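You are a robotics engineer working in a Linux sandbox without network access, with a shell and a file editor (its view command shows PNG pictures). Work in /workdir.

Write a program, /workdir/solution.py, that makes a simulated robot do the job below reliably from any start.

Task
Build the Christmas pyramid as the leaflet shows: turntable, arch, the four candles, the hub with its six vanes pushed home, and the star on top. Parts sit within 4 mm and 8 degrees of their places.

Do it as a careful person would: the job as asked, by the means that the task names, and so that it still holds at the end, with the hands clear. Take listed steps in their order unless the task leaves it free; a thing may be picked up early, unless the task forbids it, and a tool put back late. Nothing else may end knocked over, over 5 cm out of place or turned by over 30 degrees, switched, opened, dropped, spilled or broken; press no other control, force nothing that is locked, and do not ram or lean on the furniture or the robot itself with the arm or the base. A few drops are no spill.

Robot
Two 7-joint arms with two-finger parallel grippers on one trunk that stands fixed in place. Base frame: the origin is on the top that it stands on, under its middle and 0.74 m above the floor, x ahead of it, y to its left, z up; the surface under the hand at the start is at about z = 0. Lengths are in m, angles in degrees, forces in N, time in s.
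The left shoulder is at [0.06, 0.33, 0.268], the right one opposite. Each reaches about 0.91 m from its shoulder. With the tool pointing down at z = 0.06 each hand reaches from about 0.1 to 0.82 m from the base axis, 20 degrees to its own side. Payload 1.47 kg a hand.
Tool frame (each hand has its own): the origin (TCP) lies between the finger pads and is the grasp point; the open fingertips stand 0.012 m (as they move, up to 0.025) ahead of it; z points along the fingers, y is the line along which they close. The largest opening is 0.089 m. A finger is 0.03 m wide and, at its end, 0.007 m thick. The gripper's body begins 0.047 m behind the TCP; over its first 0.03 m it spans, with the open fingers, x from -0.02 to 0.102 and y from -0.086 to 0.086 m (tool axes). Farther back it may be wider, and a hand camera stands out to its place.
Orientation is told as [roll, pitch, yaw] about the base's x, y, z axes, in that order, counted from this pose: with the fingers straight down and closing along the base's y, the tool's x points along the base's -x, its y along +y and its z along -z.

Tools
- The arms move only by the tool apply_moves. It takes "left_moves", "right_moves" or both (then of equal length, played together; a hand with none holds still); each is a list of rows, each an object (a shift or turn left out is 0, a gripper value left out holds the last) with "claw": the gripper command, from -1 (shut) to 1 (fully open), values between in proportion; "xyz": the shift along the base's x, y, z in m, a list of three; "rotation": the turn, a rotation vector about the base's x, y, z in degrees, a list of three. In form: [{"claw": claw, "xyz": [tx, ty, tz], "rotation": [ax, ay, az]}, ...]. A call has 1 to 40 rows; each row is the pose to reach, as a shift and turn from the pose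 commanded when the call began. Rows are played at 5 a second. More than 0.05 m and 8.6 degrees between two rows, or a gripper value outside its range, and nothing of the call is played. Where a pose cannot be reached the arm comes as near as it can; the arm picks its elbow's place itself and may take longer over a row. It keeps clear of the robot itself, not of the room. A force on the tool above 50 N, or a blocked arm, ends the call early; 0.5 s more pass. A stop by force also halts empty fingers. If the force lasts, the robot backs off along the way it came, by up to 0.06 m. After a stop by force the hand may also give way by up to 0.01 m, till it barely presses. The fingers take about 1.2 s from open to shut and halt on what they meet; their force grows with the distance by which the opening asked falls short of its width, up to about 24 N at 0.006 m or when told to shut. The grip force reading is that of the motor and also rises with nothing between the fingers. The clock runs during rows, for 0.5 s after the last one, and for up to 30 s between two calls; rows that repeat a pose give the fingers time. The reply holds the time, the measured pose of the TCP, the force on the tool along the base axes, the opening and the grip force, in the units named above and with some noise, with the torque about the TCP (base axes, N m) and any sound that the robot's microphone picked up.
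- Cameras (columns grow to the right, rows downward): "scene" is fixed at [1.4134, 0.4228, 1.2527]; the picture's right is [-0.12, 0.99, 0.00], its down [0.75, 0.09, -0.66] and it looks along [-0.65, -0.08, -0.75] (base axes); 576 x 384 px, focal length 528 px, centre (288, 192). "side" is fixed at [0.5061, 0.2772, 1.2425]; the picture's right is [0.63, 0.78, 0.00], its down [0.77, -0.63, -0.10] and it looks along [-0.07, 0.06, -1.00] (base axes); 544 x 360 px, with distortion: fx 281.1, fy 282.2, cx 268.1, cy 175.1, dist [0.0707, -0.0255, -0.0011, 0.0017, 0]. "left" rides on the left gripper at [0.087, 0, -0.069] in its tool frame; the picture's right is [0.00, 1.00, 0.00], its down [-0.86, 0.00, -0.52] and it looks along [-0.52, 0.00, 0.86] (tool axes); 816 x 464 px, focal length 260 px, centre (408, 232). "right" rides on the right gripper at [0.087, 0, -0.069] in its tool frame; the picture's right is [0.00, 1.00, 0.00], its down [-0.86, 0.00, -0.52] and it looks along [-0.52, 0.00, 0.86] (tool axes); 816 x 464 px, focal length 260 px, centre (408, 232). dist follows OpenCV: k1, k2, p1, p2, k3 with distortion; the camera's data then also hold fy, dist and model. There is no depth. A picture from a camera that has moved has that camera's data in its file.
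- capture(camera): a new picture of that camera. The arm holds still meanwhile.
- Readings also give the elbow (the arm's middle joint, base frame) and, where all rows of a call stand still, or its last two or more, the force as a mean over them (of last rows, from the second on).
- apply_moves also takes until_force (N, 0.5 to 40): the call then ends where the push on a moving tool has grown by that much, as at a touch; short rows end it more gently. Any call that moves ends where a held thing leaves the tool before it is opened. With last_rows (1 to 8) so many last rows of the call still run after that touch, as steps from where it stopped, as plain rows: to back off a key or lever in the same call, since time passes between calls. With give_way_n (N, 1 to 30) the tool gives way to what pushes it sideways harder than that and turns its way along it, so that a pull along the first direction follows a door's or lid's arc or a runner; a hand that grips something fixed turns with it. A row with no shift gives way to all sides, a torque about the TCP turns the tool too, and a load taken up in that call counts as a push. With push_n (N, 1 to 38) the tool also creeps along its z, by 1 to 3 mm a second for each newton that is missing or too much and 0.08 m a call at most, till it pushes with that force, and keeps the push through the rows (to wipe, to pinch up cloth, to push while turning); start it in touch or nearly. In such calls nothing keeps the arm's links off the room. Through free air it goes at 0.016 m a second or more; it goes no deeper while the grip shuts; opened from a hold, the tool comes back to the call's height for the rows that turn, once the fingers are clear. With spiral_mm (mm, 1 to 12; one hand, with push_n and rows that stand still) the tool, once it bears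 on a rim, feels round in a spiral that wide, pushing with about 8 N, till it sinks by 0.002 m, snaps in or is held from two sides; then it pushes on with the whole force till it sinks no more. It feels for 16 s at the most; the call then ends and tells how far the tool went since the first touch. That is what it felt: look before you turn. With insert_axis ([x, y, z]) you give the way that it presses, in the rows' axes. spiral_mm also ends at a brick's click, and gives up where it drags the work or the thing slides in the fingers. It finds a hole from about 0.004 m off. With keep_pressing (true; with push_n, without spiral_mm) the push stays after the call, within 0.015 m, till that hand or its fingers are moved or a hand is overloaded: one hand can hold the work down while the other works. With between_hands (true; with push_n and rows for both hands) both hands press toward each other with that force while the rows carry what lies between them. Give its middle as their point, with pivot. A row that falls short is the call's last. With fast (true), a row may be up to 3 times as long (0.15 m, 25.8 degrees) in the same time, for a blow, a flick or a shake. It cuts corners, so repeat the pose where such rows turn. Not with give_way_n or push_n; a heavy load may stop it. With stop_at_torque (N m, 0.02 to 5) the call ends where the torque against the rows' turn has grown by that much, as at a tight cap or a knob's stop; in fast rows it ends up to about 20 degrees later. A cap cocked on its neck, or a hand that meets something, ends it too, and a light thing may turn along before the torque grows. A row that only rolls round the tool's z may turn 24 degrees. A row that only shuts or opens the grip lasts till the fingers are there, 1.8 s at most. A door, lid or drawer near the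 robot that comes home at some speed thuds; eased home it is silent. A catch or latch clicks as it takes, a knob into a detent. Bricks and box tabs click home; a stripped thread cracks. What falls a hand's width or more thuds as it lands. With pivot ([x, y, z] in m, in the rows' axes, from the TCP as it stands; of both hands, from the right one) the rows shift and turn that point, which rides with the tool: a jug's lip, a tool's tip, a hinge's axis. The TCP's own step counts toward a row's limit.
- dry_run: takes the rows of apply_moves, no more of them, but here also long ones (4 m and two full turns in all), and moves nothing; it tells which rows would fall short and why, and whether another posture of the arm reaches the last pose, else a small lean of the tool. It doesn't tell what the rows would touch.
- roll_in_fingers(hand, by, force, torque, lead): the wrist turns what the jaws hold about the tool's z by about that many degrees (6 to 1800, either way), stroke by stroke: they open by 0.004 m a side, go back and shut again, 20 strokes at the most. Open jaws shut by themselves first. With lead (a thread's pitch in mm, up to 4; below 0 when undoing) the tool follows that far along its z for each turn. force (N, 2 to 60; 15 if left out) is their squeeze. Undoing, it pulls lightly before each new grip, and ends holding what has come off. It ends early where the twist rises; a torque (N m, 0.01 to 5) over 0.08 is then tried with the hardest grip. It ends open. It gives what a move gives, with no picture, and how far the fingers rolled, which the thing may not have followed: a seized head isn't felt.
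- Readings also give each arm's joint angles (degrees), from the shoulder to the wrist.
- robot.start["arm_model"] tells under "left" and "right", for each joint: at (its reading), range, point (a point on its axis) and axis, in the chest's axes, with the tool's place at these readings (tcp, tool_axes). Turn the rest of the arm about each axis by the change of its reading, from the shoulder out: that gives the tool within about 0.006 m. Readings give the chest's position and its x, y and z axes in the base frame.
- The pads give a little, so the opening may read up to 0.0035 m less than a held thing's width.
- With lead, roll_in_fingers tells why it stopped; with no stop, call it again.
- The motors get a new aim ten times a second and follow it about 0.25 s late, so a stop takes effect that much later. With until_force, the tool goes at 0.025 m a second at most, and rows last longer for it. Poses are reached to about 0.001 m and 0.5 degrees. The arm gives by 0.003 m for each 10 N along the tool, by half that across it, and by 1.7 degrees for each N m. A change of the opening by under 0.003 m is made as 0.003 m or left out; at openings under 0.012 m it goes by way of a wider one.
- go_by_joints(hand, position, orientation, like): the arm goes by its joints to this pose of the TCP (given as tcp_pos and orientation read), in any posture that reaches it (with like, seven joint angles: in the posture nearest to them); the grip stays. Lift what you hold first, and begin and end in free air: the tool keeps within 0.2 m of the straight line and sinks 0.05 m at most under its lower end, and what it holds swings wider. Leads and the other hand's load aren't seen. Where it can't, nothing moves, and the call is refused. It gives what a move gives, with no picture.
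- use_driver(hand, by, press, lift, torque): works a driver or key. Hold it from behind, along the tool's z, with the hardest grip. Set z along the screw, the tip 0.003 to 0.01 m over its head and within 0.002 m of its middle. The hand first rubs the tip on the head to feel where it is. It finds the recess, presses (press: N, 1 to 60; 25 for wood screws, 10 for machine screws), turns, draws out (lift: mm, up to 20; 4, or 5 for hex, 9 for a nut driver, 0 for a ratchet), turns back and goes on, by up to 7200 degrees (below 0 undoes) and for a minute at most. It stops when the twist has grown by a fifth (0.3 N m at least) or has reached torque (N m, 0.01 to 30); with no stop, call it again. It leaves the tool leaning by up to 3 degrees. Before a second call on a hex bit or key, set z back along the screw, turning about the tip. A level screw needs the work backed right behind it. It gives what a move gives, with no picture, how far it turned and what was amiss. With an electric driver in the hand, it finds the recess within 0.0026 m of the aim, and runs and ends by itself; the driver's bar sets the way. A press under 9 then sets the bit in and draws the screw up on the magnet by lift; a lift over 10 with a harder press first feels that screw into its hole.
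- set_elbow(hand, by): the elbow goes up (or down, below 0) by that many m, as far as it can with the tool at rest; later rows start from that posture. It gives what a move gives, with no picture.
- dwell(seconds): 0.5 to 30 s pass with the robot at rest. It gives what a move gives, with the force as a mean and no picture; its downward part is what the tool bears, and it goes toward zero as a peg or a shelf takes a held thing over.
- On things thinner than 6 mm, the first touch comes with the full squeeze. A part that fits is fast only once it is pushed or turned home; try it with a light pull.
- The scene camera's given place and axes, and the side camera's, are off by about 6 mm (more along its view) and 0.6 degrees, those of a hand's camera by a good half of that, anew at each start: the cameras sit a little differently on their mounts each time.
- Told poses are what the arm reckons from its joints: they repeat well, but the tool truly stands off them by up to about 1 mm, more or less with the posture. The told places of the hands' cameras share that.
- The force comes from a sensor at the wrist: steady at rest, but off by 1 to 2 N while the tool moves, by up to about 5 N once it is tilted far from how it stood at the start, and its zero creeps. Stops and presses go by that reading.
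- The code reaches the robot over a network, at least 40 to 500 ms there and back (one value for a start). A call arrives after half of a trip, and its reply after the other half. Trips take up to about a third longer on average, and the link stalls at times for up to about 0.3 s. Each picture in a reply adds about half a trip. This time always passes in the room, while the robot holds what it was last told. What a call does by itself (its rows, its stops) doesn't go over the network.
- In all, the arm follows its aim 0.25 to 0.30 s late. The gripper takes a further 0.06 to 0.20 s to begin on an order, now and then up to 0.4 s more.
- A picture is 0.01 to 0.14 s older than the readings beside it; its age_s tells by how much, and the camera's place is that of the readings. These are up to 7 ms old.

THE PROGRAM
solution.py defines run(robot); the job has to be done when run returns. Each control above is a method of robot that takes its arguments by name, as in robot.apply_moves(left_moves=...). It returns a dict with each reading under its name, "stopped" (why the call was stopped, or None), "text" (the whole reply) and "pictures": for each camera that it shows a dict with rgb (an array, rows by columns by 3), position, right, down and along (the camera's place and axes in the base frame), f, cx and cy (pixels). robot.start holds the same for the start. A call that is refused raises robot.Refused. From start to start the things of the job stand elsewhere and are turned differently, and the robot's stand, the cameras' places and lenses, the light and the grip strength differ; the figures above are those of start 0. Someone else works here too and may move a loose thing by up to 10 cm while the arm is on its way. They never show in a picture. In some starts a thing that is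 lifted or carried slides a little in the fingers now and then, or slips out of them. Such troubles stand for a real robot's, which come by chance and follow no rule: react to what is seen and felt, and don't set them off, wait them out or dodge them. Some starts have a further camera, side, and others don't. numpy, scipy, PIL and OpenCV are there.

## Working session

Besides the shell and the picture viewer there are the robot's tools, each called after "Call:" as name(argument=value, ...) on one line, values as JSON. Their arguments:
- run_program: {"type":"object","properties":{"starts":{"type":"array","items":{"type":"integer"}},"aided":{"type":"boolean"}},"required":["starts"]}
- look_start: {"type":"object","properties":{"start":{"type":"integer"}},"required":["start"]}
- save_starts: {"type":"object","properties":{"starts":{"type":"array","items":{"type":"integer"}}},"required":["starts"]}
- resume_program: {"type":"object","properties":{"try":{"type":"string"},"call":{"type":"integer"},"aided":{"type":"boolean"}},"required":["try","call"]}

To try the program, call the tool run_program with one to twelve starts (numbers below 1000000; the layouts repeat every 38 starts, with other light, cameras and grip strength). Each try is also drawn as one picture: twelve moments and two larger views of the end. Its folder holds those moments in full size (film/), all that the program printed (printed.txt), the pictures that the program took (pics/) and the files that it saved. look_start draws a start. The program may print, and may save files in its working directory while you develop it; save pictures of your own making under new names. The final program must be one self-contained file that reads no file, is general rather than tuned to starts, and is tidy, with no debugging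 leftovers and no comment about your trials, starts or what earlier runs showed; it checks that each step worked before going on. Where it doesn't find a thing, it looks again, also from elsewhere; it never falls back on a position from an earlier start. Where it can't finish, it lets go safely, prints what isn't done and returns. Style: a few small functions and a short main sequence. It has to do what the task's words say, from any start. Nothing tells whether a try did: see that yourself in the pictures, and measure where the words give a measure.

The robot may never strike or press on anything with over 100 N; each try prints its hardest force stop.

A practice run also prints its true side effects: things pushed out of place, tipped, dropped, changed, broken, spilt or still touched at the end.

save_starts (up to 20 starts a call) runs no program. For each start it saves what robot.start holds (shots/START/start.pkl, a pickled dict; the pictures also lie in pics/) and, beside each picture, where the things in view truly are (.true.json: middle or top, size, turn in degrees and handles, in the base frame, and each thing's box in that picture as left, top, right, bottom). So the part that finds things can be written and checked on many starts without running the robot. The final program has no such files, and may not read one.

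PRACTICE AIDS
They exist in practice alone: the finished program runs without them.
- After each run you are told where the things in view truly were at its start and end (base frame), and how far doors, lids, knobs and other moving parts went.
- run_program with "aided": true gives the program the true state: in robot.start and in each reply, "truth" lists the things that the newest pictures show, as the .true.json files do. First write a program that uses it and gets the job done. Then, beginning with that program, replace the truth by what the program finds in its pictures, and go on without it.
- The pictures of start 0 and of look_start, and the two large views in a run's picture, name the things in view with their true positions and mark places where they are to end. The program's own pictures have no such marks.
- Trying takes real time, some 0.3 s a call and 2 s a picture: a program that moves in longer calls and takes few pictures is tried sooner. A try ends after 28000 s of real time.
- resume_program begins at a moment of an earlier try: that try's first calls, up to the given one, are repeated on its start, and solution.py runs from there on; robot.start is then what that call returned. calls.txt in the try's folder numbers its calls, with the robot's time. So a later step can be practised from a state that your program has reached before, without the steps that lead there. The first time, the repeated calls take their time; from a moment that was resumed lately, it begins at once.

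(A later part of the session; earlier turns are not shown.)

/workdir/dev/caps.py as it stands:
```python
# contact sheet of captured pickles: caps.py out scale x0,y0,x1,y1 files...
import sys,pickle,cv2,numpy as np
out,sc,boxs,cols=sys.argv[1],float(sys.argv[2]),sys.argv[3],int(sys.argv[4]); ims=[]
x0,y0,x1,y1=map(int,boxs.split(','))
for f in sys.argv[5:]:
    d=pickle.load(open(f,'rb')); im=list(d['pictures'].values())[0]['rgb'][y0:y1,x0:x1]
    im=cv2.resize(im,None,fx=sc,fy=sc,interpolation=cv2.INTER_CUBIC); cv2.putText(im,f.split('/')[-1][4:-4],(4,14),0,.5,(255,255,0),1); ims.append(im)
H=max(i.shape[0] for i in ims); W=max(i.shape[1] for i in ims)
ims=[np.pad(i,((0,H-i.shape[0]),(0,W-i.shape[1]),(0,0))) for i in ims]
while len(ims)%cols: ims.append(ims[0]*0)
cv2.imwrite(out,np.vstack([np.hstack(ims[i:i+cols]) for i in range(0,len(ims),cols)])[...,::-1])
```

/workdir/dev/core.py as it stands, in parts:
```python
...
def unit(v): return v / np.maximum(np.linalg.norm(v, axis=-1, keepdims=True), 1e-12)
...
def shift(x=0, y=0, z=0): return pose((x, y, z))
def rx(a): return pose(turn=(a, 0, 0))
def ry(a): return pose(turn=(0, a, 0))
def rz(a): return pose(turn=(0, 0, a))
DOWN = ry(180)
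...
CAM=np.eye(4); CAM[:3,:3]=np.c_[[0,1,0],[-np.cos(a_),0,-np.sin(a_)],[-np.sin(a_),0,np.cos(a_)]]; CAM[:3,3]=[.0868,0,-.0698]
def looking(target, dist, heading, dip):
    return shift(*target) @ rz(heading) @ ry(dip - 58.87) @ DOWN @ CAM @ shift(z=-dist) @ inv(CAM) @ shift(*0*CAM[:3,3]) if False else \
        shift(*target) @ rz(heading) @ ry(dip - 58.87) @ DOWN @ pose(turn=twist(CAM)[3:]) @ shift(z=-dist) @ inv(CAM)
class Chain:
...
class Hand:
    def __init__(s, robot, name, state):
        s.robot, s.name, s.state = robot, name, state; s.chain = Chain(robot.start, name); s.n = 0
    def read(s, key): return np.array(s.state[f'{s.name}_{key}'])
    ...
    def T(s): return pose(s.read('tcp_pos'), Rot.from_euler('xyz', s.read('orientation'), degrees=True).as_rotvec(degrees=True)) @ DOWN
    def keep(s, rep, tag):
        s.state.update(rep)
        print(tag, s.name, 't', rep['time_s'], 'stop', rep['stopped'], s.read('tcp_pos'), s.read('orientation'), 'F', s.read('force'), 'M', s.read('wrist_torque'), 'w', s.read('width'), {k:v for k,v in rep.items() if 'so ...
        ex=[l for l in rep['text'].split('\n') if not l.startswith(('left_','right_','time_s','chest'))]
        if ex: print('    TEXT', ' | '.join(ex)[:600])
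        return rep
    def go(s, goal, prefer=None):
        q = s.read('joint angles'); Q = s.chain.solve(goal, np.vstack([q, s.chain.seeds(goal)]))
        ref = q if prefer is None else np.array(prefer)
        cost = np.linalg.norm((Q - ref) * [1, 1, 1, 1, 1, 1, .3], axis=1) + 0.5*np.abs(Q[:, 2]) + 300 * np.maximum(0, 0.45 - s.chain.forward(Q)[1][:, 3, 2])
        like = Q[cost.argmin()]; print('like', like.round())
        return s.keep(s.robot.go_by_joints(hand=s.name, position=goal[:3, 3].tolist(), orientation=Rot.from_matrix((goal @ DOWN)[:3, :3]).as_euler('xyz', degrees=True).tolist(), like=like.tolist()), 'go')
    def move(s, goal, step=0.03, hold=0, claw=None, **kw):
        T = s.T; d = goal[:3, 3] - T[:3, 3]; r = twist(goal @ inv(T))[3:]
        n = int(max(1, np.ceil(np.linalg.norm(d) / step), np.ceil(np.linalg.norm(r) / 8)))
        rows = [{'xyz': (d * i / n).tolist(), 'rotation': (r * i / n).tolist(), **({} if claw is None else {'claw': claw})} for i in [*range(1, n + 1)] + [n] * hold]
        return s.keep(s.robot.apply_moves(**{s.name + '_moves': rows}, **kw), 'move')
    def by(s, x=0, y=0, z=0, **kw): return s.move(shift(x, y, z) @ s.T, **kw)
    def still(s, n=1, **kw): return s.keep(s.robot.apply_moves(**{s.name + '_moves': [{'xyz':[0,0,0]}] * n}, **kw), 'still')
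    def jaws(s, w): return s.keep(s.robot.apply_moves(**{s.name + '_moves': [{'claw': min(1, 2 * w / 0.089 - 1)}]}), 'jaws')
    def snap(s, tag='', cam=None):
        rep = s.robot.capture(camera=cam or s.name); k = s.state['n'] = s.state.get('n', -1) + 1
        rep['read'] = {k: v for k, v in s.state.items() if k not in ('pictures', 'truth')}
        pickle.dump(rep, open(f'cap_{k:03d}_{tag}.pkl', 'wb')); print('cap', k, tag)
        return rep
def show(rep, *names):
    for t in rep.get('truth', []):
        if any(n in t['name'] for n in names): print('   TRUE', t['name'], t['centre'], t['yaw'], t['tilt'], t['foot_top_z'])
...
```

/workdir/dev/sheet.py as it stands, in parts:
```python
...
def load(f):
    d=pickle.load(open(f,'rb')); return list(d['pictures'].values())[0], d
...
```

View /workdir/tmp/a.png

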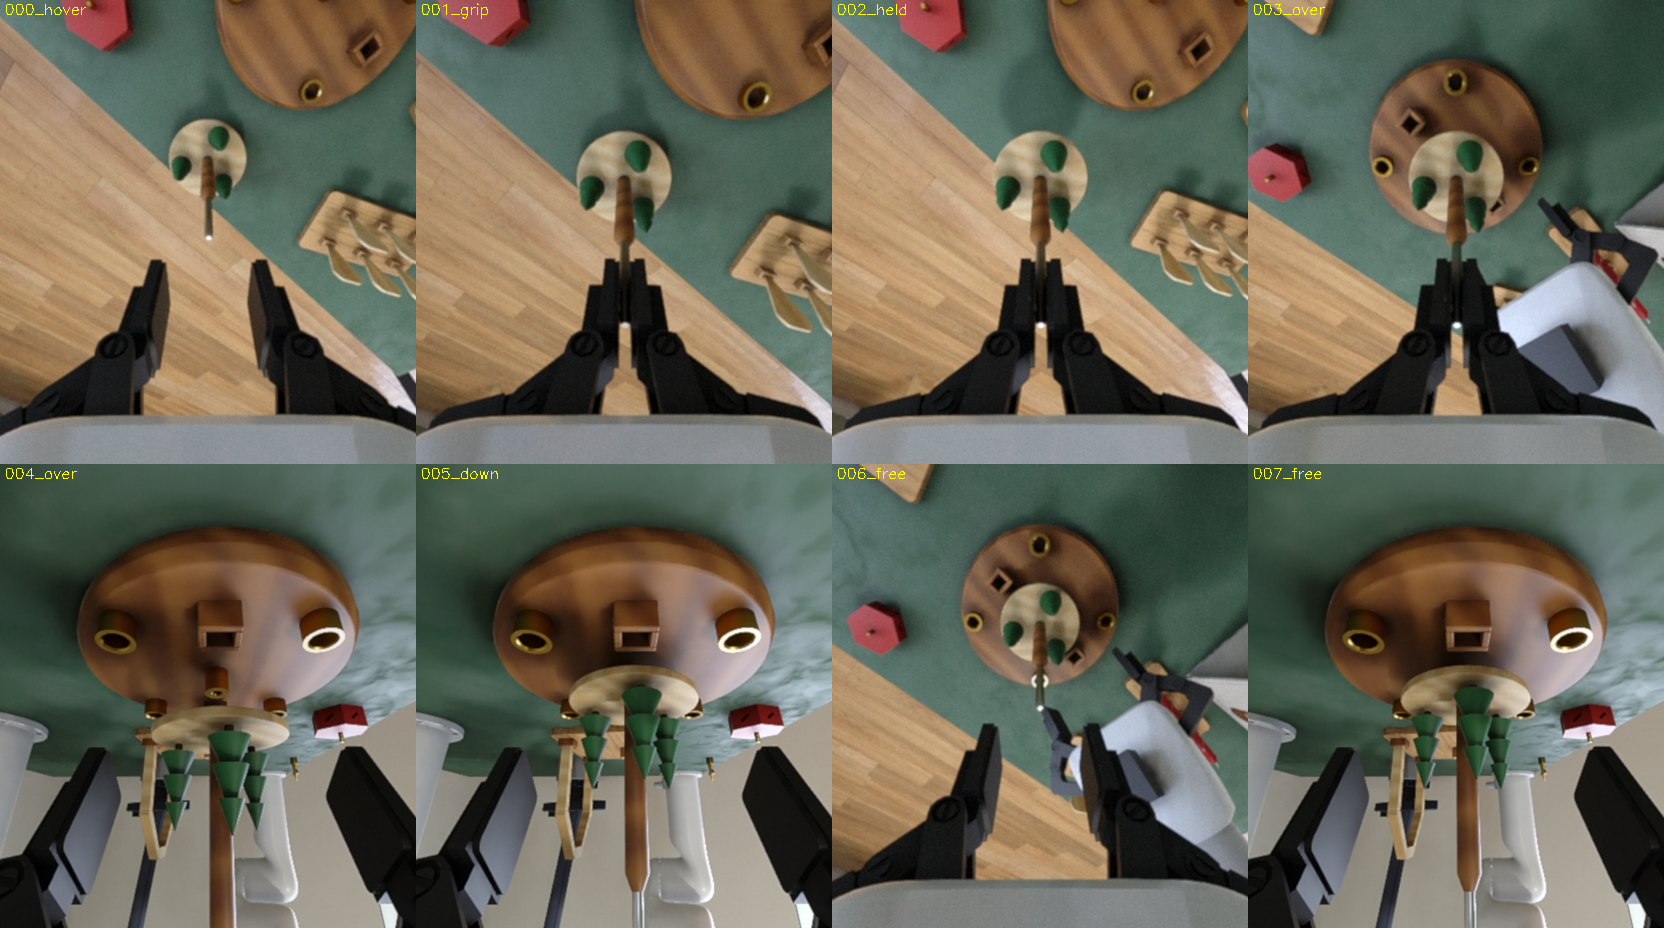

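```bash
cd /workdir; python - <<'E'
s=open('dev/core.py').read()
s=s.replace("s.chain = Chain(robot.start, name); s.n = 0","s.chain = Chain(pickle.load(open('/workdir/shots/2/start.pkl','rb')), name); s.aim = s.T")
s=s.replace("like = Q[cost.argmin()]; print('like', like.round())","like = Q[cost.argmin()]; print('like', like.round()); s.aim = goal")
s=s.replace("T = s.T; d = goal[:3, 3]","T = s.aim; d = goal[:3, 3]")
s=s.replace("return s.keep(s.robot.apply_moves(**{s.name + '_moves': rows}, **kw), 'move')","""rep = s.keep(s.robot.apply_moves(**{s.name + '_moves': rows}, **kw), 'move')
        s.aim = goal if not rep['stopped'] else shift(*(unit(d) * (unit(d) @ (s.T - goal)[:3, 3]))) @ goal
        return rep""")
s=s.replace("s.move(shift(x, y, z) @ s.T, **kw)","s.move(shift(x, y, z) @ s.aim, **kw)")
s=s.replace("def still(s, n=1, **kw): return s.keep(s.robot.apply_moves(**{s.name + '_moves': [{'xyz':[0,0,0]}] * n}, **kw), 'still')","""def still(s, n=1, **kw):
        rep = s.keep(s.robot.apply_moves(**{s.name + '_moves': [{'xyz':[0,0,0]}] * n}, **kw), 'still')
        if kw: s.aim = s.aim.copy(); s.aim[:3, 3] = s.T[:3, 3]
        return rep""")
s=s.replace("if not l.startswith(('left_','right_','time_s','chest'))","if not l.startswith(('left_','right_','time_s','chest','left joints','right joints','stopped in'))")
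s=s.replace("rep['stopped'], s.read","(rep['stopped'] or '')[:70], s.read")
open('dev/core.py','w').write(s)
E
cat > dev/p2.py <<'E'
def main(robot, L, R):
    B = shift(0.4, 0.237) @ rz(45)
    A = shift(0.141, 0.098, 0.012) @ rz(53)
    G = shift(z=0.168) @ rz(-180) @ DOWN
    R.by(z=0.05); R.go(shift(z=0.14) @ A @ G); R.snap('hover')
    R.move(A @ G, step=0.02); R.jaws(0); R.snap('grip')
    R.by(z=0.02, step=0.005); R.by(z=0.15); show(R.snap('held'), 'arch', 'board')
    R.go(B @ shift(z=0.085) @ G); R.snap('over'); show(L.snap('over'), 'arch', 'turn')
    R.by(z=-0.042, step=0.002, until_force=3); R.snap('near'); show(L.snap('near'), 'arch', 'turn', 'base')
    R.by(z=-0.028, step=0.001, until_force=3); show(L.snap('down'), 'arch', 'turn', 'base')
    if R.T[2, 3] > 0.196:
        R.still(3, push_n=8, spiral_mm=3); show(L.snap('spiral'), 'arch', 'turn', 'base')
    R.by(z=-0.008, step=0.001, until_force=12); show(L.snap('push'), 'arch', 'turn', 'base')
    R.jaws(0.05); R.by(z=0.09); show(R.snap('free'), 'arch', 'turn', 'base')
E
cat dev/core.py dev/p2.py > solution.py
```

```text
(no output)
```

Call:
resume_program(try="010_start2", call=17, aided=true)

```text
start 2: the program ran to its end; ended at 75 s after 24 calls; force stops 0; side effects: none; picture: runs/011_start2/film.png
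truly, at the start (base frame, m): pyramid turntable middle [0.554, 0.129, 0.098], turned -54.0 degrees; pyramid arch middle [0.141, 0.098, 0.094], turned 53.0 degrees; pyramid hub middle [0.412, 0.026, 0.019], turned 29.0 degrees; pyramid star middle [0.236, -0.185, 0.026], turned 44.0 degrees; pyramid vane middle [0.679, 0.304, 0.055], turned -19.0 degrees; pyramid vane middle [0.699, 0.361, 0.055], turned -19.0 degrees; pyramid vane middle [0.719, 0.417, 0.055], turned -19.0 degrees; pyramid vane middle [0.632, 0.321, 0.055], turned -19.0 degrees; pyramid vane middle [0.652, 0.377, 0.055], turned -19.0 degrees; pyramid vane middle [0.672, 0.434, 0.055], turned -19.0 degrees; pyramid candle middle [0.496, 0.397, 0.049], turned 45.0 degrees; pyramid candle middle [0.526, 0.427, 0.049], turned 45.0 degrees; pyramid candle middle [0.555, 0.456, 0.049], turned 45.0 degrees; pyramid candle middle [0.585, 0.486, 0.049], turned 45.0 degrees; pyramid base middle [0.4, 0.237, 0.019], turned 45.0 degrees; candle block middle [0.54, 0.442, 0.012], turned 45.0 degrees
truly, at the end (base frame, m): pyramid turntable middle [0.4, 0.237, 0.12], turned -52.0 degrees; pyramid arch middle [0.4, 0.237, 0.102], turned 45.0 degrees; pyramid hub middle [0.412, 0.026, 0.019], turned 29.0 degrees; pyramid star middle [0.236, -0.185, 0.026], turned 44.0 degrees; pyramid vane middle [0.679, 0.304, 0.055], turned -19.0 degrees; pyramid vane middle [0.699, 0.361, 0.055], turned -19.0 degrees; pyramid vane middle [0.719, 0.417, 0.055], turned -19.0 degrees; pyramid vane middle [0.632, 0.321, 0.055], turned -19.0 degrees; pyramid vane middle [0.652, 0.377, 0.055], turned -19.0 degrees; pyramid vane middle [0.672, 0.434, 0.055], turned -19.0 degrees; pyramid candle middle [0.496, 0.397, 0.049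], turned 45.0 degrees; pyramid candle middle [0.526, 0.427, 0.049], turned 45.0 degrees; pyramid candle middle [0.555, 0.456, 0.049], turned 45.0 degrees; pyramid candle middle [0.585, 0.486, 0.049], turned 45.0 degrees; pyramid base middle [0.4, 0.237, 0.019], turned 45.0 degrees; candle block middle [0.54, 0.442, 0.012], turned 45.0 degrees
```

```bash
cd /workdir; cat runs/011_start2/log.txt; python dev/caps.py tmp/a.png 1 200,0,616,464 4 runs/011_start2/cap_*.pkl
```

```text
move right t 31.0 stop  [0.3999 0.236  0.3027] [ 0.  -0.4 -0.1] F [-0.2  0.1  0. ] M [-0.04 -0.03  0.  ] w 0.04 {}
    TEXT right hand out of reach, approached as far as the arm can: row 2 (row 2: the arm is stretched; short by 0.022 m and 0.0 degrees)
like [ 79.  -9.   0. 111.   0.  77.  26.]
go right t 35.1 stop  [0.1412 0.0977 0.3196] [   0.     0.2 -126.8] F [0.  0.2 0.5] M [-0.04  0.    0.  ] w 0.04 {}
cap 0 hover
move right t 38.2 stop  [0.1409 0.0977 0.1801] [   0.1   -0.1 -126.9] F [0.  0.8 0.3] M [-0.11 -0.01  0.  ] w 0.04 {}
jaws right t 40.2 stop  [0.141  0.0975 0.1797] [   0.1    0.  -126.9] F [-0.1  0.5  0.5] M [-0.09 -0.04  0.  ] w 0.0139 {}
cap 1 grip
move right t 42.5 stop  [0.1412 0.0977 0.2002] [   0.    0. -127.] F [-0.4  0.2 -0.3] M [-0.03 -0.06  0.  ] w 0.0139 {}
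move right t 44.5 stop  [0.1409 0.0971 0.3495] [   0.1   -0.1 -127. ] F [ 0.3 -0.1 -0.2] M [0.02 0.03 0.01] w 0.0139 {}
cap 2 held
   TRUE pyramid arch [0.141, 0.098, 0.264] 53.0 0 [0.182, 0.346]
like [59. 43. -1. 51.  0. 86. 14.]
go right t 48.1 stop  [0.3994 0.2368 0.2534] [  -0.2   -0.1 -134.8] F [0.  0.1 0.1] M [-0.01 -0.01  0.  ] w 0.0139 {}
cap 3 over
cap 4 over
   TRUE pyramid turntable [0.4, 0.237, 0.12] -53.0 0 [0.022, 0.218]
   TRUE pyramid arch [0.399, 0.238, 0.168] 45.0 1 [0.085, 0.25]
move right t 54.7 stop  [0.3994 0.237  0.2109] [  -0.2   -0.2 -134.8] F [ 0.4  0.  -0.6] M [-0.01  0.05  0.01] w 0.0139 {}
cap 5 near
cap 6 near
   TRUE pyramid turntable [0.4, 0.237, 0.12] -53.0 0 [0.022, 0.218]
   TRUE pyramid arch [0.399, 0.238, 0.126] 45.0 1 [0.044, 0.208]
   TRUE pyramid base [0.4, 0.237, 0.019] 45.0 0 [0.0, 0.038]
move right t 58.8 stop stopped in row 9 (right hand): the force on the tool changed by as muc [0.3994 0.2375 0.2056] [  -0.2   -0.1 -134.8] F [ 0.  -0.4  0.9] M [ 0.07 -0.02  0.  ] w 0.0139 {}
cap 7 down
   TRUE pyramid turntable [0.4, 0.237, 0.12] -53.0 0 [0.022, 0.218]
   TRUE pyramid arch [0.399, 0.238, 0.12] 45.0 1 [0.038, 0.202]
   TRUE pyramid base [0.4, 0.237, 0.019] 45.0 0 [0.0, 0.038]
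still right t 66.0 stop stopped in row 3 (right hand): it sank and bears again, or is held fro [0.4029 0.2341 0.1877] [  -1.3   -0.2 -134.9] F [-0.5  0.2  1. ] M [0.02 0.06 0.03] w 0.0139 {}
    TEXT the right tool went since the first touch: [0.0032, -0.0035, -0.0179]
cap 8 spiral
   TRUE pyramid turntable [0.401, 0.236, 0.12] -52.0 1 [0.021, 0.219]
   TRUE pyramid arch [0.401, 0.236, 0.102] 45.0 1 [0.02, 0.184]
   TRUE pyramid base [0.4, 0.237, 0.019] 45.0 0 [0.0, 0.038]
move right t 69.4 stop  [0.4019 0.235  0.1874] [  -1.1   -0.1 -134.9] F [-2.7 -4.  11.1] M [-0.22  0.09 -0.01] w 0.0139 {}
cap 9 push
   TRUE pyramid turntable [0.401, 0.236, 0.12] -52.0 1 [0.021, 0.219]
   TRUE pyramid arch [0.401, 0.236, 0.102] 45.0 1 [0.02, 0.184]
   TRUE pyramid base [0.4, 0.237, 0.019] 45.0 0 [0.0, 0.038]
jaws right t 72.2 stop  [0.4019 0.2349 0.1875] [  -1.1   -0.1 -134.9] F [ 0.2 -0.1  0.5] M [0.02 0.02 0.  ] w 0.0499 {}
move right t 74.5 stop  [0.4031 0.2346 0.2683] [  -1.1   -0.1 -134.9] F [0.1 0.  0.5] M [0.   0.   0.01] w 0.0499 {}
cap 10 free
   TRUE pyramid turntable [0.4, 0.237, 0.12] -52.0 0 [0.022, 0.218]
   TRUE pyramid arch [0.4, 0.237, 0.102] 45.0 0 [0.02, 0.184]
   TRUE pyramid base [0.4, 0.237, 0.019] 45.0 0 [0.0, 0.038]
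```

View /workdir/tmp/a.png

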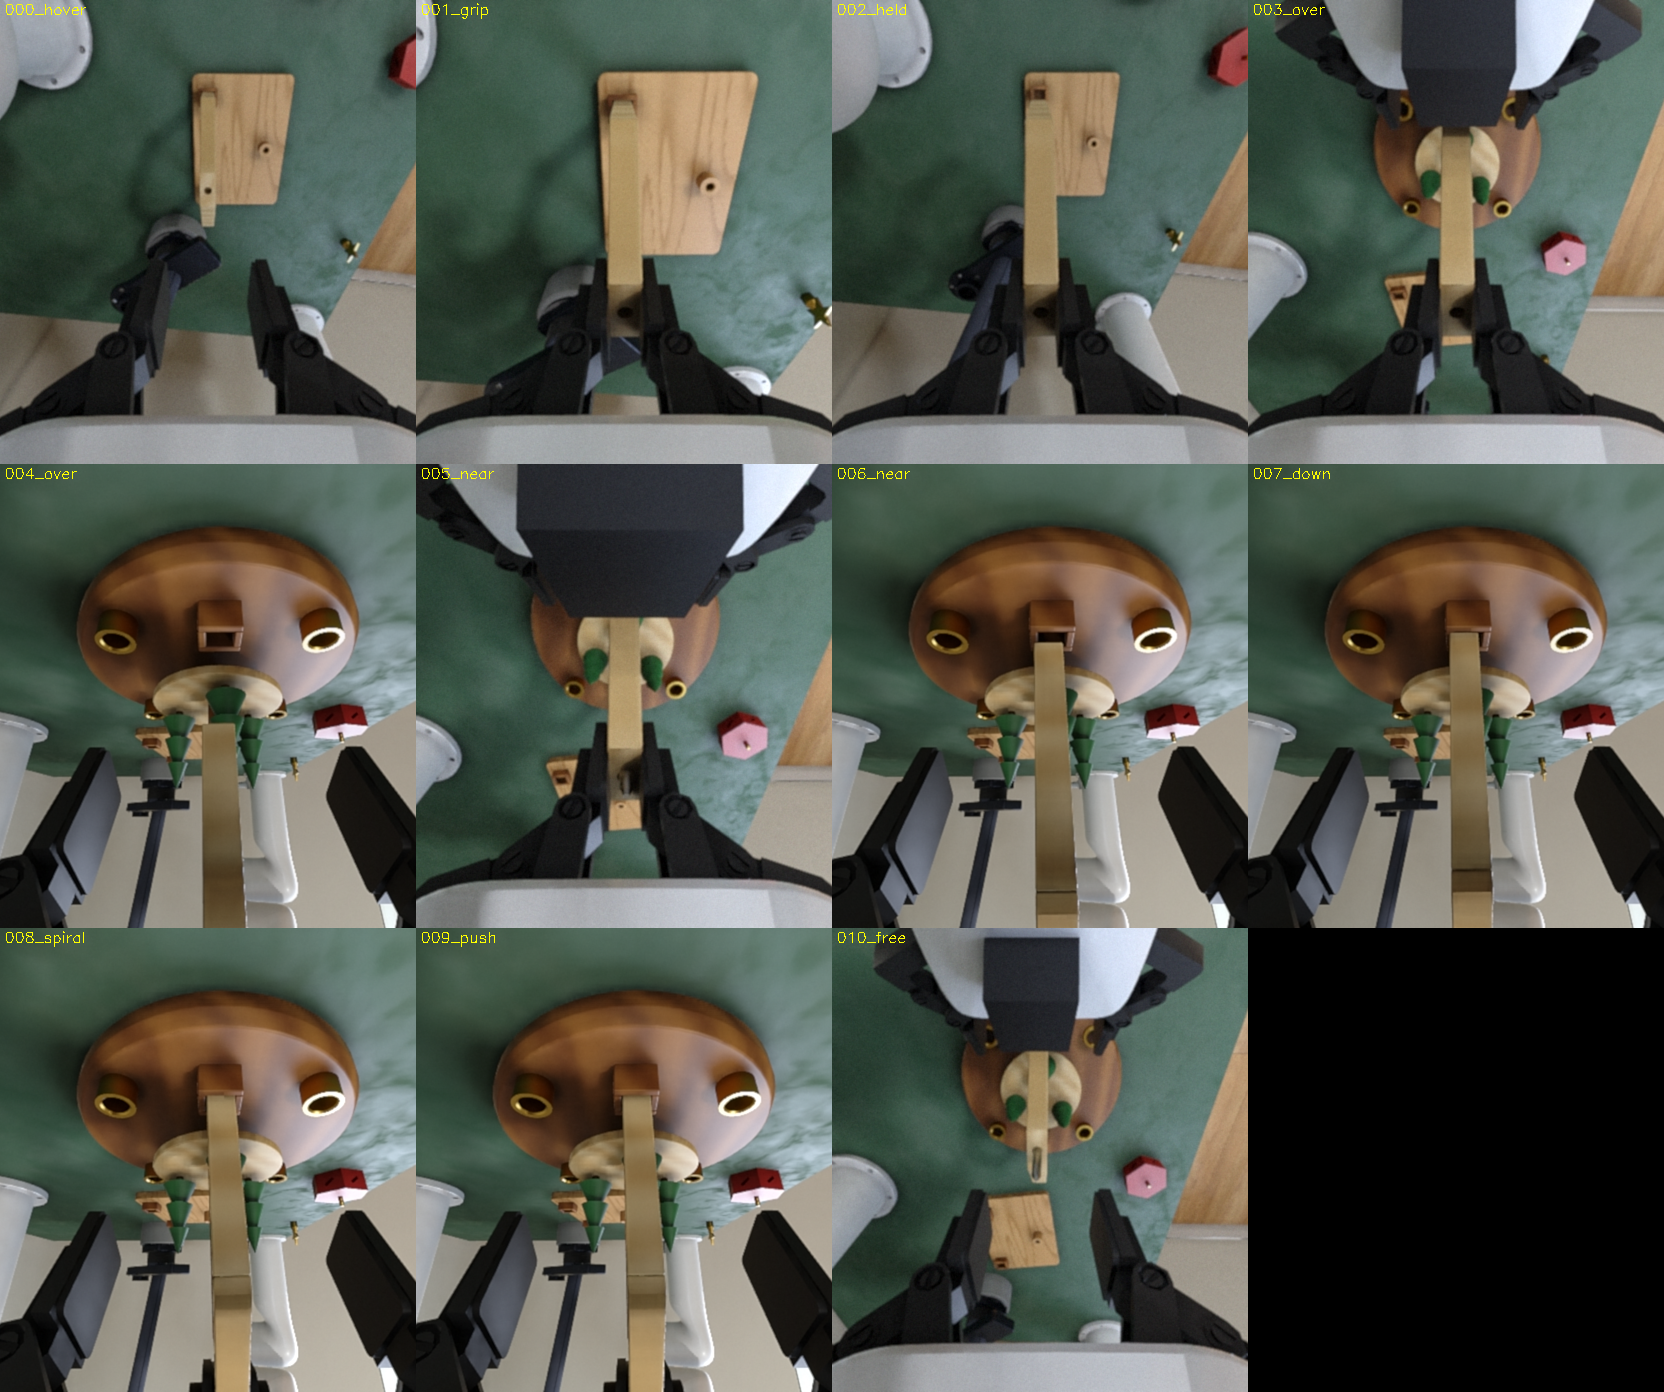

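```bash
cd /workdir; tail -3 runs/011_start2/calls.txt; cat > dev/p3.py <<'E'
def main(robot, L, R):
    B = shift(0.4, 0.237) @ rz(45)
    R.go(shift(0.4, -0.05, 0.3) @ DOWN)
    L.by(z=0.12)
    C = shift(0.496, 0.397, 0.012) @ rz(45-180)
    G = shift(z=0.068) @ DOWN
    L.go(shift(z=0.1) @ C @ G); L.jaws(0.04); L.snap('hover')
    L.move(C @ G, step=0.02); L.jaws(0); L.by(z=0.02, step=0.005); L.by(z=0.1); L.snap('held')
    P = B @ shift(0.0573, 0.0573, 0.04) @ rz(-90) @ G
    L.go(shift(z=0.1) @ P); L.move(P); L.snap('over')
    L.by(z=-0.026, step=0.001, until_force=3); show(L.snap('down'), 'candle')
    L.by(z=-0.006, step=0.001, until_force=12); show(L.snap('push'), 'candle')
    L.jaws(0.03); L.by(z=0.15); show(L.snap('free'), 'candle')
    H = shift(0.412, 0.026) @ rz(29 - 90)
    G = shift(z=0.030) @ DOWN
    L.jaws(0.089); L.go(shift(0.4, 0.1, 0.33) @ DOWN @ rz(60)); L.go(shift(z=0.1) @ H @ G); L.snap('hover')
    L.move(H @ G, step=0.02); L.jaws(0); L.by(z=0.25); L.snap('held')
    P = B @ shift(z=0.225) @ rz(-90) @ G
    L.go(shift(z=0.02) @ P); L.move(P)
    R.go(looking((0.4, 0.237, 0.22), 0.17, 90, -20)); R.snap('under'); L.snap('over')
    L.by(z=-0.035, step=0.001, until_force=3); show(R.snap('down'), 'hub', 'turn')
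    L.by(z=-0.008, step=0.001, until_force=15); show(R.snap('push'), 'hub', 'turn')
    L.jaws(0.089); L.by(z=0.06); show(L.snap('free'), 'hub', 'turn'); R.snap('free')
E
cat dev/core.py dev/p3.py > solution.py
```

```text
39 72.2 s apply_moves
40 74.5 s apply_moves
41 75.0 s capture
```

Call:
resume_program(try="011_start2", call=40, aided=true)

```text
start 2: the program crashed; ended at 115 s after 23 calls; force stops 0; side effects: none; picture: runs/012_start2/film.png
truly, at the start (base frame, m): pyramid turntable middle [0.554, 0.129, 0.098], turned -54.0 degrees; pyramid arch middle [0.141, 0.098, 0.094], turned 53.0 degrees; pyramid hub middle [0.412, 0.026, 0.019], turned 29.0 degrees; pyramid star middle [0.236, -0.185, 0.026], turned 44.0 degrees; pyramid vane middle [0.679, 0.304, 0.055], turned -19.0 degrees; pyramid vane middle [0.699, 0.361, 0.055], turned -19.0 degrees; pyramid vane middle [0.719, 0.417, 0.055], turned -19.0 degrees; pyramid vane middle [0.632, 0.321, 0.055], turned -19.0 degrees; pyramid vane middle [0.652, 0.377, 0.055], turned -19.0 degrees; pyramid vane middle [0.672, 0.434, 0.055], turned -19.0 degrees; pyramid candle middle [0.496, 0.397, 0.049], turned 45.0 degrees; pyramid candle middle [0.526, 0.427, 0.049], turned 45.0 degrees; pyramid candle middle [0.555, 0.456, 0.049], turned 45.0 degrees; pyramid candle middle [0.585, 0.486, 0.049], turned 45.0 degrees; pyramid base middle [0.4, 0.237, 0.019], turned 45.0 degrees; candle block middle [0.54, 0.442, 0.012], turned 45.0 degrees
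truly, at the end (base frame, m): pyramid turntable middle [0.4, 0.237, 0.12], turned -52.0 degrees; pyramid arch middle [0.4, 0.237, 0.102], turned 45.0 degrees; pyramid hub middle [0.412, 0.026, 0.019], turned 29.0 degrees; pyramid star middle [0.236, -0.185, 0.026], turned 44.0 degrees; pyramid vane middle [0.679, 0.304, 0.055], turned -19.0 degrees; pyramid vane middle [0.699, 0.361, 0.055], turned -19.0 degrees; pyramid vane middle [0.719, 0.417, 0.055], turned -19.0 degrees; pyramid vane middle [0.632, 0.321, 0.055], turned -19.0 degrees; pyramid vane middle [0.652, 0.377, 0.055], turned -19.0 degrees; pyramid vane middle [0.672, 0.434, 0.055], turned -19.0 degrees; pyramid candle middle [0.4, 0.318, 0.057], turned 134.0 degrees; pyramid candle middle [0.526, 0.427, 0.049], turned 45.0 degrees; pyramid candle middle [0.556, 0.456, 0.049], turned 45.0 degrees; pyramid candle middle [0.585, 0.486, 0.049], turned 45.0 degrees; pyramid base middle [0.4, 0.237, 0.019], turned 45.0 degrees; parts board middle [0.177, 0.071, 0.015], turned 53.0 degrees
Traceback (most recent call last):
  File "solution.py", line 91, in run
    with open('log.txt', 'w') as f, contextlib.redirect_stdout(f): main(robot, Hand(robot, 'left', state), Hand(robot, 'right', state))
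                                                                   ~~~~^^^^^^^^^^^^^^^^^^^^^^^^^^^^^^^^^^^^^^^^^^^^^^^^^^^^^^^^^^^^^^^^
  File "solution.py", line 107, in main
    L.jaws(0.089); L.go(shift(0.4, 0.1, 0.33) @ DOWN @ rz(60)); L.go(shift(z=0.1) @ H @ G); L.snap('hover')
                                                                ~~~~^^^^^^^^^^^^^^^^^^^^^^
  File "solution.py", line 67, in go
    return s.keep(s.robot.go_by_joints(hand=s.name, position=goal[:3, 3].tolist(), orientation=Rot.from_matrix((goal @ DOWN)[:3, :3]).as_euler('xyz', degrees=True).tolist(), like=like.tolist()), 'go')
                  ~~~~~~~~~~~~~~~~~~~~^^^^^^^^^^^^^^^^^^^^^^^^^^^^^^^^^^^^^^^^^^^^^^^^^^^^^^^^^^^^^^^^^^^^^^^^^^^^^^^^^^^^^^^^^^^^^^^^^^^^^^^^^^^^^^^^^^^^^^^^^^^^^^^^^^^^^^^^^^^^^^^^^^^^^^^^^^^
Refused: it found no way there; nothing moved
```

```bash
cd /workdir; cat runs/012_start2/log.txt; tail -2 runs/012_start2/calls.txt
```

```text
like [  39.   -7.    0.  113.   -0.   74. -141.]
go right t 78.8 stop  [ 0.3999 -0.0503  0.2997] [0.1 0.  0. ] F [ 0.  -0.2  1. ] M [0.01 0.01 0.01] w 0.0499 {}
move left t 80.9 stop  [0.4493 0.2866 0.2353] [   0.2  -33.9 -135.3] F [-0.5  0.6 -0.4] M [-0.08 -0.01  0.05] w 0.0887 {}
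like [-22.  -2.  13. 128.   1.  54.  36.]
go left t 82.7 stop  [0.4963 0.3971 0.1801] [   0.     0.  -134.9] F [ 0.  -0.1 -0.5] M [ 0.02 -0.01 -0.01] w 0.0887 {}
jaws left t 84.7 stop  [0.4962 0.3969 0.1799] [  -0.1    0.2 -134.9] F [ 0.  -0.2 -0.6] M [ 0.03 -0.01 -0.01] w 0.0397 {}
cap 0 hover
move left t 87.2 stop  [0.4961 0.3969 0.0804] [  -0.1    0.2 -134.9] F [ 0.1  0.2 -0.1] M [-0.03  0.01  0.  ] w 0.0397 {}
jaws left t 88.9 stop  [0.4958 0.3968 0.0802] [  -0.1    0.2 -134.9] F [ 0.1  0.  -0.2] M [0.   0.04 0.  ] w 0.0139 {}
move left t 90.9 stop  [0.4963 0.3967 0.0997] [  -0.1    0.2 -134.9] F [-0.5  0.  -0.2] M [ 0.   -0.08 -0.01] w 0.0139 {}
move left t 92.7 stop  [0.4955 0.3968 0.2004] [  -0.1    0.2 -134.9] F [-0.3  0.2 -0.4] M [-0.01 -0.05  0.  ] w 0.0139 {}
cap 1 held
like [ -9. -25.  10. 144.   5.  61. 133.]
go left t 96.3 stop  [0.3999 0.3181 0.2077] [  0.2   0.1 -45.1] F [-0.3  0.6 -0.2] M [-0.09 -0.06 -0.01] w 0.0139 {}
move left t 98.0 stop  [0.4002 0.3182 0.1086] [  0.2   0.1 -45.1] F [-0.1 -0.2  0.1] M [ 0.02 -0.01 -0.01] w 0.0139 {}
cap 2 over
move left t 101.8 stop stopped in row 11 (left hand): the force on the tool changed by as muc [0.3997 0.3178 0.0999] [  0.1   0.1 -45.1] F [-0.2 -0.2  0.1] M [-0.02  0.07  0.  ] w 0.0139 {}
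cap 3 down
   TRUE pyramid candle [0.4, 0.318, 0.069] 134.0 0 [0.032, 0.106]
   TRUE pyramid candle [0.526, 0.427, 0.049] 45.0 0 [0.012, 0.086]
   TRUE pyramid candle [0.556, 0.456, 0.049] 45.0 0 [0.012, 0.086]
   TRUE pyramid candle [0.585, 0.486, 0.049] 45.0 0 [0.012, 0.086]
   TRUE candle block [0.541, 0.442, 0.012] 45.0 0 [0.0, 0.024]
move left t 104.7 stop  [0.3997 0.3178 0.0944] [  0.2   0.1 -45.1] F [-0.7  0.3 -0.1] M [-0.09 -0.08 -0.01] w 0.0139 {}
cap 4 push
   TRUE pyramid candle [0.4, 0.318, 0.064] 134.0 0 [0.026, 0.101]
   TRUE pyramid candle [0.526, 0.427, 0.049] 45.0 0 [0.012, 0.086]
   TRUE pyramid candle [0.556, 0.456, 0.049] 45.0 0 [0.012, 0.086]
   TRUE pyramid candle [0.585, 0.486, 0.049] 45.0 0 [0.012, 0.086]
   TRUE candle block [0.541, 0.442, 0.012] 45.0 0 [0.0, 0.024]
jaws left t 107.0 stop  [0.3997 0.3178 0.0944] [  0.2   0.1 -45.1] F [-0.3  0.4 -0.1] M [-0.07 -0.04 -0.01] w 0.0295 {}
move left t 109.2 stop  [0.3993 0.3181 0.2441] [  0.2   0.  -45.1] F [-0.4  0.1 -0.5] M [-0.01 -0.07 -0.01] w 0.0295 {}
cap 5 free
   TRUE pyramid candle [0.4, 0.318, 0.057] 134.0 0 [0.02, 0.094]
   TRUE pyramid candle [0.526, 0.427, 0.049] 45.0 0 [0.012, 0.086]
   TRUE pyramid candle [0.556, 0.456, 0.049] 45.0 0 [0.012, 0.086]
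   TRUE pyramid candle [0.585, 0.486, 0.049] 45.0 0 [0.012, 0.086]
   TRUE candle block [0.541, 0.442, 0.012] 45.0 0 [0.0, 0.024]
jaws left t 111.7 stop  [0.3995 0.3179 0.2437] [  0.2   0.1 -45.1] F [-0.3  0.2 -0.4] M [-0.04 -0.06 -0.01] w 0.0887 {}
like [  9. -15.  22. 114.   5.  79. 149.]
go left t 114.1 stop  [0.4003 0.101  0.3299] [ -0.1  -0.1 -59.9] F [-0.2  0.5 -0.6] M [-0.07 -0.04 -0.01] w 0.0887 {}
like [ 27.   7.  14. 126.  -2.  47. 162.]
61 111.7 s apply_moves
62 114.1 s go_by_joints
```

```bash
cd /workdir; cat > dev/p4.py <<'E'
def main(robot, L, R):
    B = shift(0.4, 0.237) @ rz(45)
    R.go(shift(0.35, -0.3, 0.3) @ DOWN)
    H = shift(0.412, 0.026) @ rz(29 - 90)
    G = shift(z=0.030) @ DOWN
    L.go(shift(z=0.1) @ H @ G); L.snap('hover')
    L.move(H @ G, step=0.02); L.jaws(0); L.by(z=0.25); L.snap('held')
    P = B @ shift(z=0.225) @ rz(-90) @ G
    L.go(shift(z=0.02) @ P); L.move(P)
    R.go(looking((0.4, 0.237, 0.22), 0.17, 90, -20)); R.snap('under'); L.snap('over')
    L.by(z=-0.035, step=0.001, until_force=3); show(R.snap('down'), 'hub', 'turn')
    L.by(z=-0.008, step=0.001, until_force=15); show(R.snap('push'), 'hub', 'turn')
    L.jaws(0.089); L.by(z=0.06); show(L.snap('free'), 'hub', 'turn'); R.snap('free')
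E
cat dev/core.py dev/p4.py > solution.py
```

```text
(no output)
```

Call:
resume_program(try="012_start2", call=62, aided=true)

```text
start 2: the program ran to its end; ended at 154 s after 20 calls; force stops 0; side effects: none; picture: runs/013_start2/film.png
truly, at the start (base frame, m): pyramid turntable middle [0.554, 0.129, 0.098], turned -54.0 degrees; pyramid arch middle [0.141, 0.098, 0.094], turned 53.0 degrees; pyramid hub middle [0.412, 0.026, 0.019], turned 29.0 degrees; pyramid star middle [0.236, -0.185, 0.026], turned 44.0 degrees; pyramid vane middle [0.679, 0.304, 0.055], turned -19.0 degrees; pyramid vane middle [0.699, 0.361, 0.055], turned -19.0 degrees; pyramid vane middle [0.719, 0.417, 0.055], turned -19.0 degrees; pyramid vane middle [0.632, 0.321, 0.055], turned -19.0 degrees; pyramid vane middle [0.652, 0.377, 0.055], turned -19.0 degrees; pyramid vane middle [0.672, 0.434, 0.055], turned -19.0 degrees; pyramid candle middle [0.496, 0.397, 0.049], turned 45.0 degrees; pyramid candle middle [0.526, 0.427, 0.049], turned 45.0 degrees; pyramid candle middle [0.555, 0.456, 0.049], turned 45.0 degrees; pyramid candle middle [0.585, 0.486, 0.049], turned 45.0 degrees; pyramid base middle [0.4, 0.237, 0.019], turned 45.0 degrees; candle block middle [0.54, 0.442, 0.012], turned 45.0 degrees
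truly, at the end (base frame, m): pyramid turntable middle [0.4, 0.237, 0.12], turned -52.0 degrees; pyramid arch middle [0.4, 0.237, 0.102], turned 45.0 degrees; pyramid hub middle [0.4, 0.237, 0.217], turned 45.0 degrees; pyramid star middle [0.236, -0.185, 0.026], turned 44.0 degrees; pyramid vane middle [0.679, 0.304, 0.055], turned -19.0 degrees; pyramid vane middle [0.699, 0.361, 0.055], turned -19.0 degrees; pyramid vane middle [0.719, 0.417, 0.055], turned -19.0 degrees; pyramid vane middle [0.632, 0.321, 0.055], turned -19.0 degrees; pyramid vane middle [0.652, 0.377, 0.055], turned -19.0 degrees; pyramid vane middle [0.672, 0.434, 0.055], turned -19.0 degrees; pyramid candle middle [0.4, 0.318, 0.057], turned 134.0 degrees; pyramid candle middle [0.526, 0.427, 0.049], turned 45.0 degrees; pyramid candle middle [0.556, 0.456, 0.049], turned 45.0 degrees; pyramid candle middle [0.585, 0.486, 0.049], turned 45.0 degrees; pyramid base middle [0.4, 0.237, 0.019], turned 45.0 degrees; parts board middle [0.177, 0.071, 0.015], turned 53.0 degrees
```

```bash
cd /workdir; cat runs/013_start2/log.txt; tail -2 runs/013_start2/calls.txt;  python dev/caps.py tmp/a.png 1 200,0,616,464 4 runs/013_start2/cap_*.pkl
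```

```text
like [  14.  -37.   -6.  138.   -4.   80. -170.]
go right t 116.0 stop  [ 0.3501 -0.3004  0.2996] [0. 0. 0.] F [ 0.1 -0.3  0.5] M [0.03 0.03 0.01] w 0.0499 {}
like [ 27.   7.  14. 126.  -2.  47. 162.]
go left t 117.8 stop  [0.4127 0.0271 0.1298] [ -0.1   0.3 -60.6] F [-0.1  0.1 -0.4] M [-0.02 -0.01 -0.02] w 0.0887 {}
cap 0 hover
move left t 121.2 stop  [0.4119 0.0263 0.0299] [  0.    0.1 -61.2] F [-0.4  0.2 -0.3] M [-0.02 -0.06 -0.01] w 0.0887 {}
jaws left t 123.7 stop  [0.412  0.0263 0.03  ] [  0.    0.1 -61.2] F [-0.5  0.1  0. ] M [-0.01 -0.06 -0.01] w 0.0561 {}
move left t 126.5 stop  [0.4118 0.0268 0.2802] [ -0.1   0.2 -61.1] F [-0.4  0.3 -0.7] M [-0.04 -0.06  0.  ] w 0.0561 {}
cap 1 held
like [ 14. -24.   1. 133.   0.  72. 150.]
go left t 129.4 stop  [0.4001 0.2365 0.2748] [  0.   0. -45.] F [-0.5 -0.1 -0.4] M [ 0.02 -0.08 -0.01] w 0.0561 {}
move left t 131.3 stop  [0.4007 0.2374 0.2555] [  0.   -0.1 -45. ] F [-0.6  0.1 -0.8] M [-0.01 -0.1   0.  ] w 0.0561 {}
like [ 45.  11.  -3. 127. 116.  55.  38.]
go right t 136.7 stop  [0.3999 0.1627 0.2327] [  1.  -78.9  89.1] F [0.4 0.  0.3] M [-0.09  0.01  0.04] w 0.0499 {}
cap 2 under
cap 3 over
move left t 145.1 stop stopped in row 31 (left hand): the force on the tool changed by as muc [0.4008 0.2371 0.228 ] [  0.   0. -45.] F [-0.5  0.4  0.1] M [-0.06 -0.07 -0.01] w 0.0561 {}
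cap 4 down
   TRUE pyramid turntable [0.4, 0.237, 0.12] -52.0 0 [0.022, 0.218]
   TRUE pyramid hub [0.401, 0.237, 0.217] 45.0 0 [0.198, 0.237]
move left t 148.4 stop  [0.4026 0.2364 0.2278] [  0.4  -0.6 -45. ] F [-0.9  0.1 12.7] M [-0.02 -0.03 -0.01] w 0.0561 {}
cap 5 push
   TRUE pyramid turntable [0.401, 0.237, 0.12] -53.0 1 [0.021, 0.219]
   TRUE pyramid hub [0.402, 0.237, 0.217] 45.0 1 [0.197, 0.237]
jaws left t 151.3 stop  [0.4025 0.2363 0.228 ] [  0.3  -0.6 -45. ] F [-0.4  0.  -0.6] M [ 0.   -0.06 -0.01] w 0.0883 {}
move left t 152.8 stop  [0.4003 0.237  0.2801] [  0.   -0.3 -45. ] F [-0.4  0.5 -0.5] M [-0.07 -0.06 -0.01] w 0.0883 {}
cap 6 free
   TRUE pyramid turntable [0.4, 0.237, 0.12] -52.0 0 [0.022, 0.218]
   TRUE pyramid hub [0.4, 0.237, 0.217] 45.0 0 [0.198, 0.237]
cap 7 free
81 153.2 s capture
82 153.8 s capture
```

View /workdir/tmp/a.png

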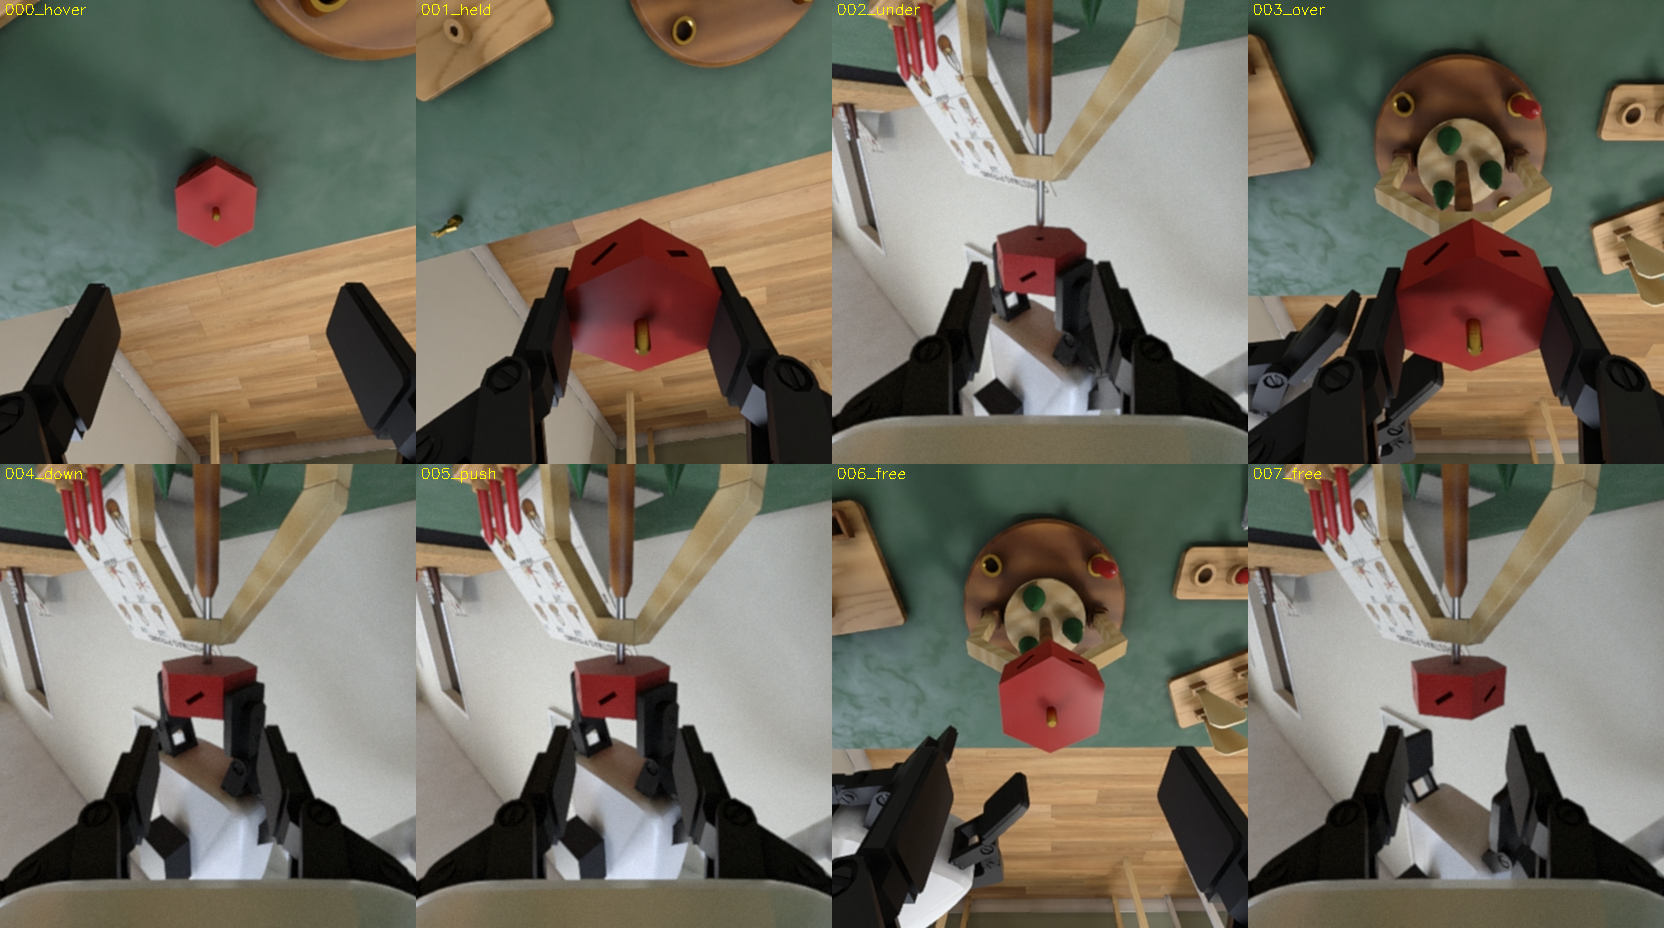

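```bash
cd /workdir; cat > dev/p5.py <<'E'
def main(robot, L, R):
    R.go(looking((0.44, 0.277, 0.212), 0.16, 150, 40))
    V = shift(0.632, 0.321, 0.012) @ rz(-109)
    G = shift(z=0.078) @ DOWN
E
cat > dev/p5.py <<'E'
def main(robot, L, R):
    R.go(shift(0.35, -0.1, 0.3) @ DOWN)
    V = shift(0.632, 0.321, 0.012) @ rz(-109)
    G = shift(z=0.078) @ DOWN
    L.by(z=0.05); L.go(shift(z=0.2) @ V @ G); L.jaws(0.025); L.move(shift(z=0.06) @ V @ G); L.snap('hover')
    L.move(V @ G, step=0.02); L.snap('around'); L.jaws(0); L.snap('grip'); L.by(z=0.02, step=0.005); L.by(z=0.2); show(L.snap('held'), 'vane')
    S = shift(.4, .237, .212) @ rz(45) @ shift(x=.028) @ rx(35) @ ry(90) @ rz(-90)
    P = S @ shift(z=0.02) @ G
    print(P @ CAM)
    L.go(S @ shift(z=0.04) @ G, prefer=[-12, 51, -9, 75, 44, 139, 153]); L.move(S @ shift(z=0.006) @ G, step=0.01, hold=2)
    show(L.snap('before'), 'vane', 'hub')
    R.go(shift(.4, .237, 0.275) @ rz(-165) @ DOWN); R.snap('before')
E
cat dev/core.py dev/p5.py > solution.py
```

```text
(no output)
```

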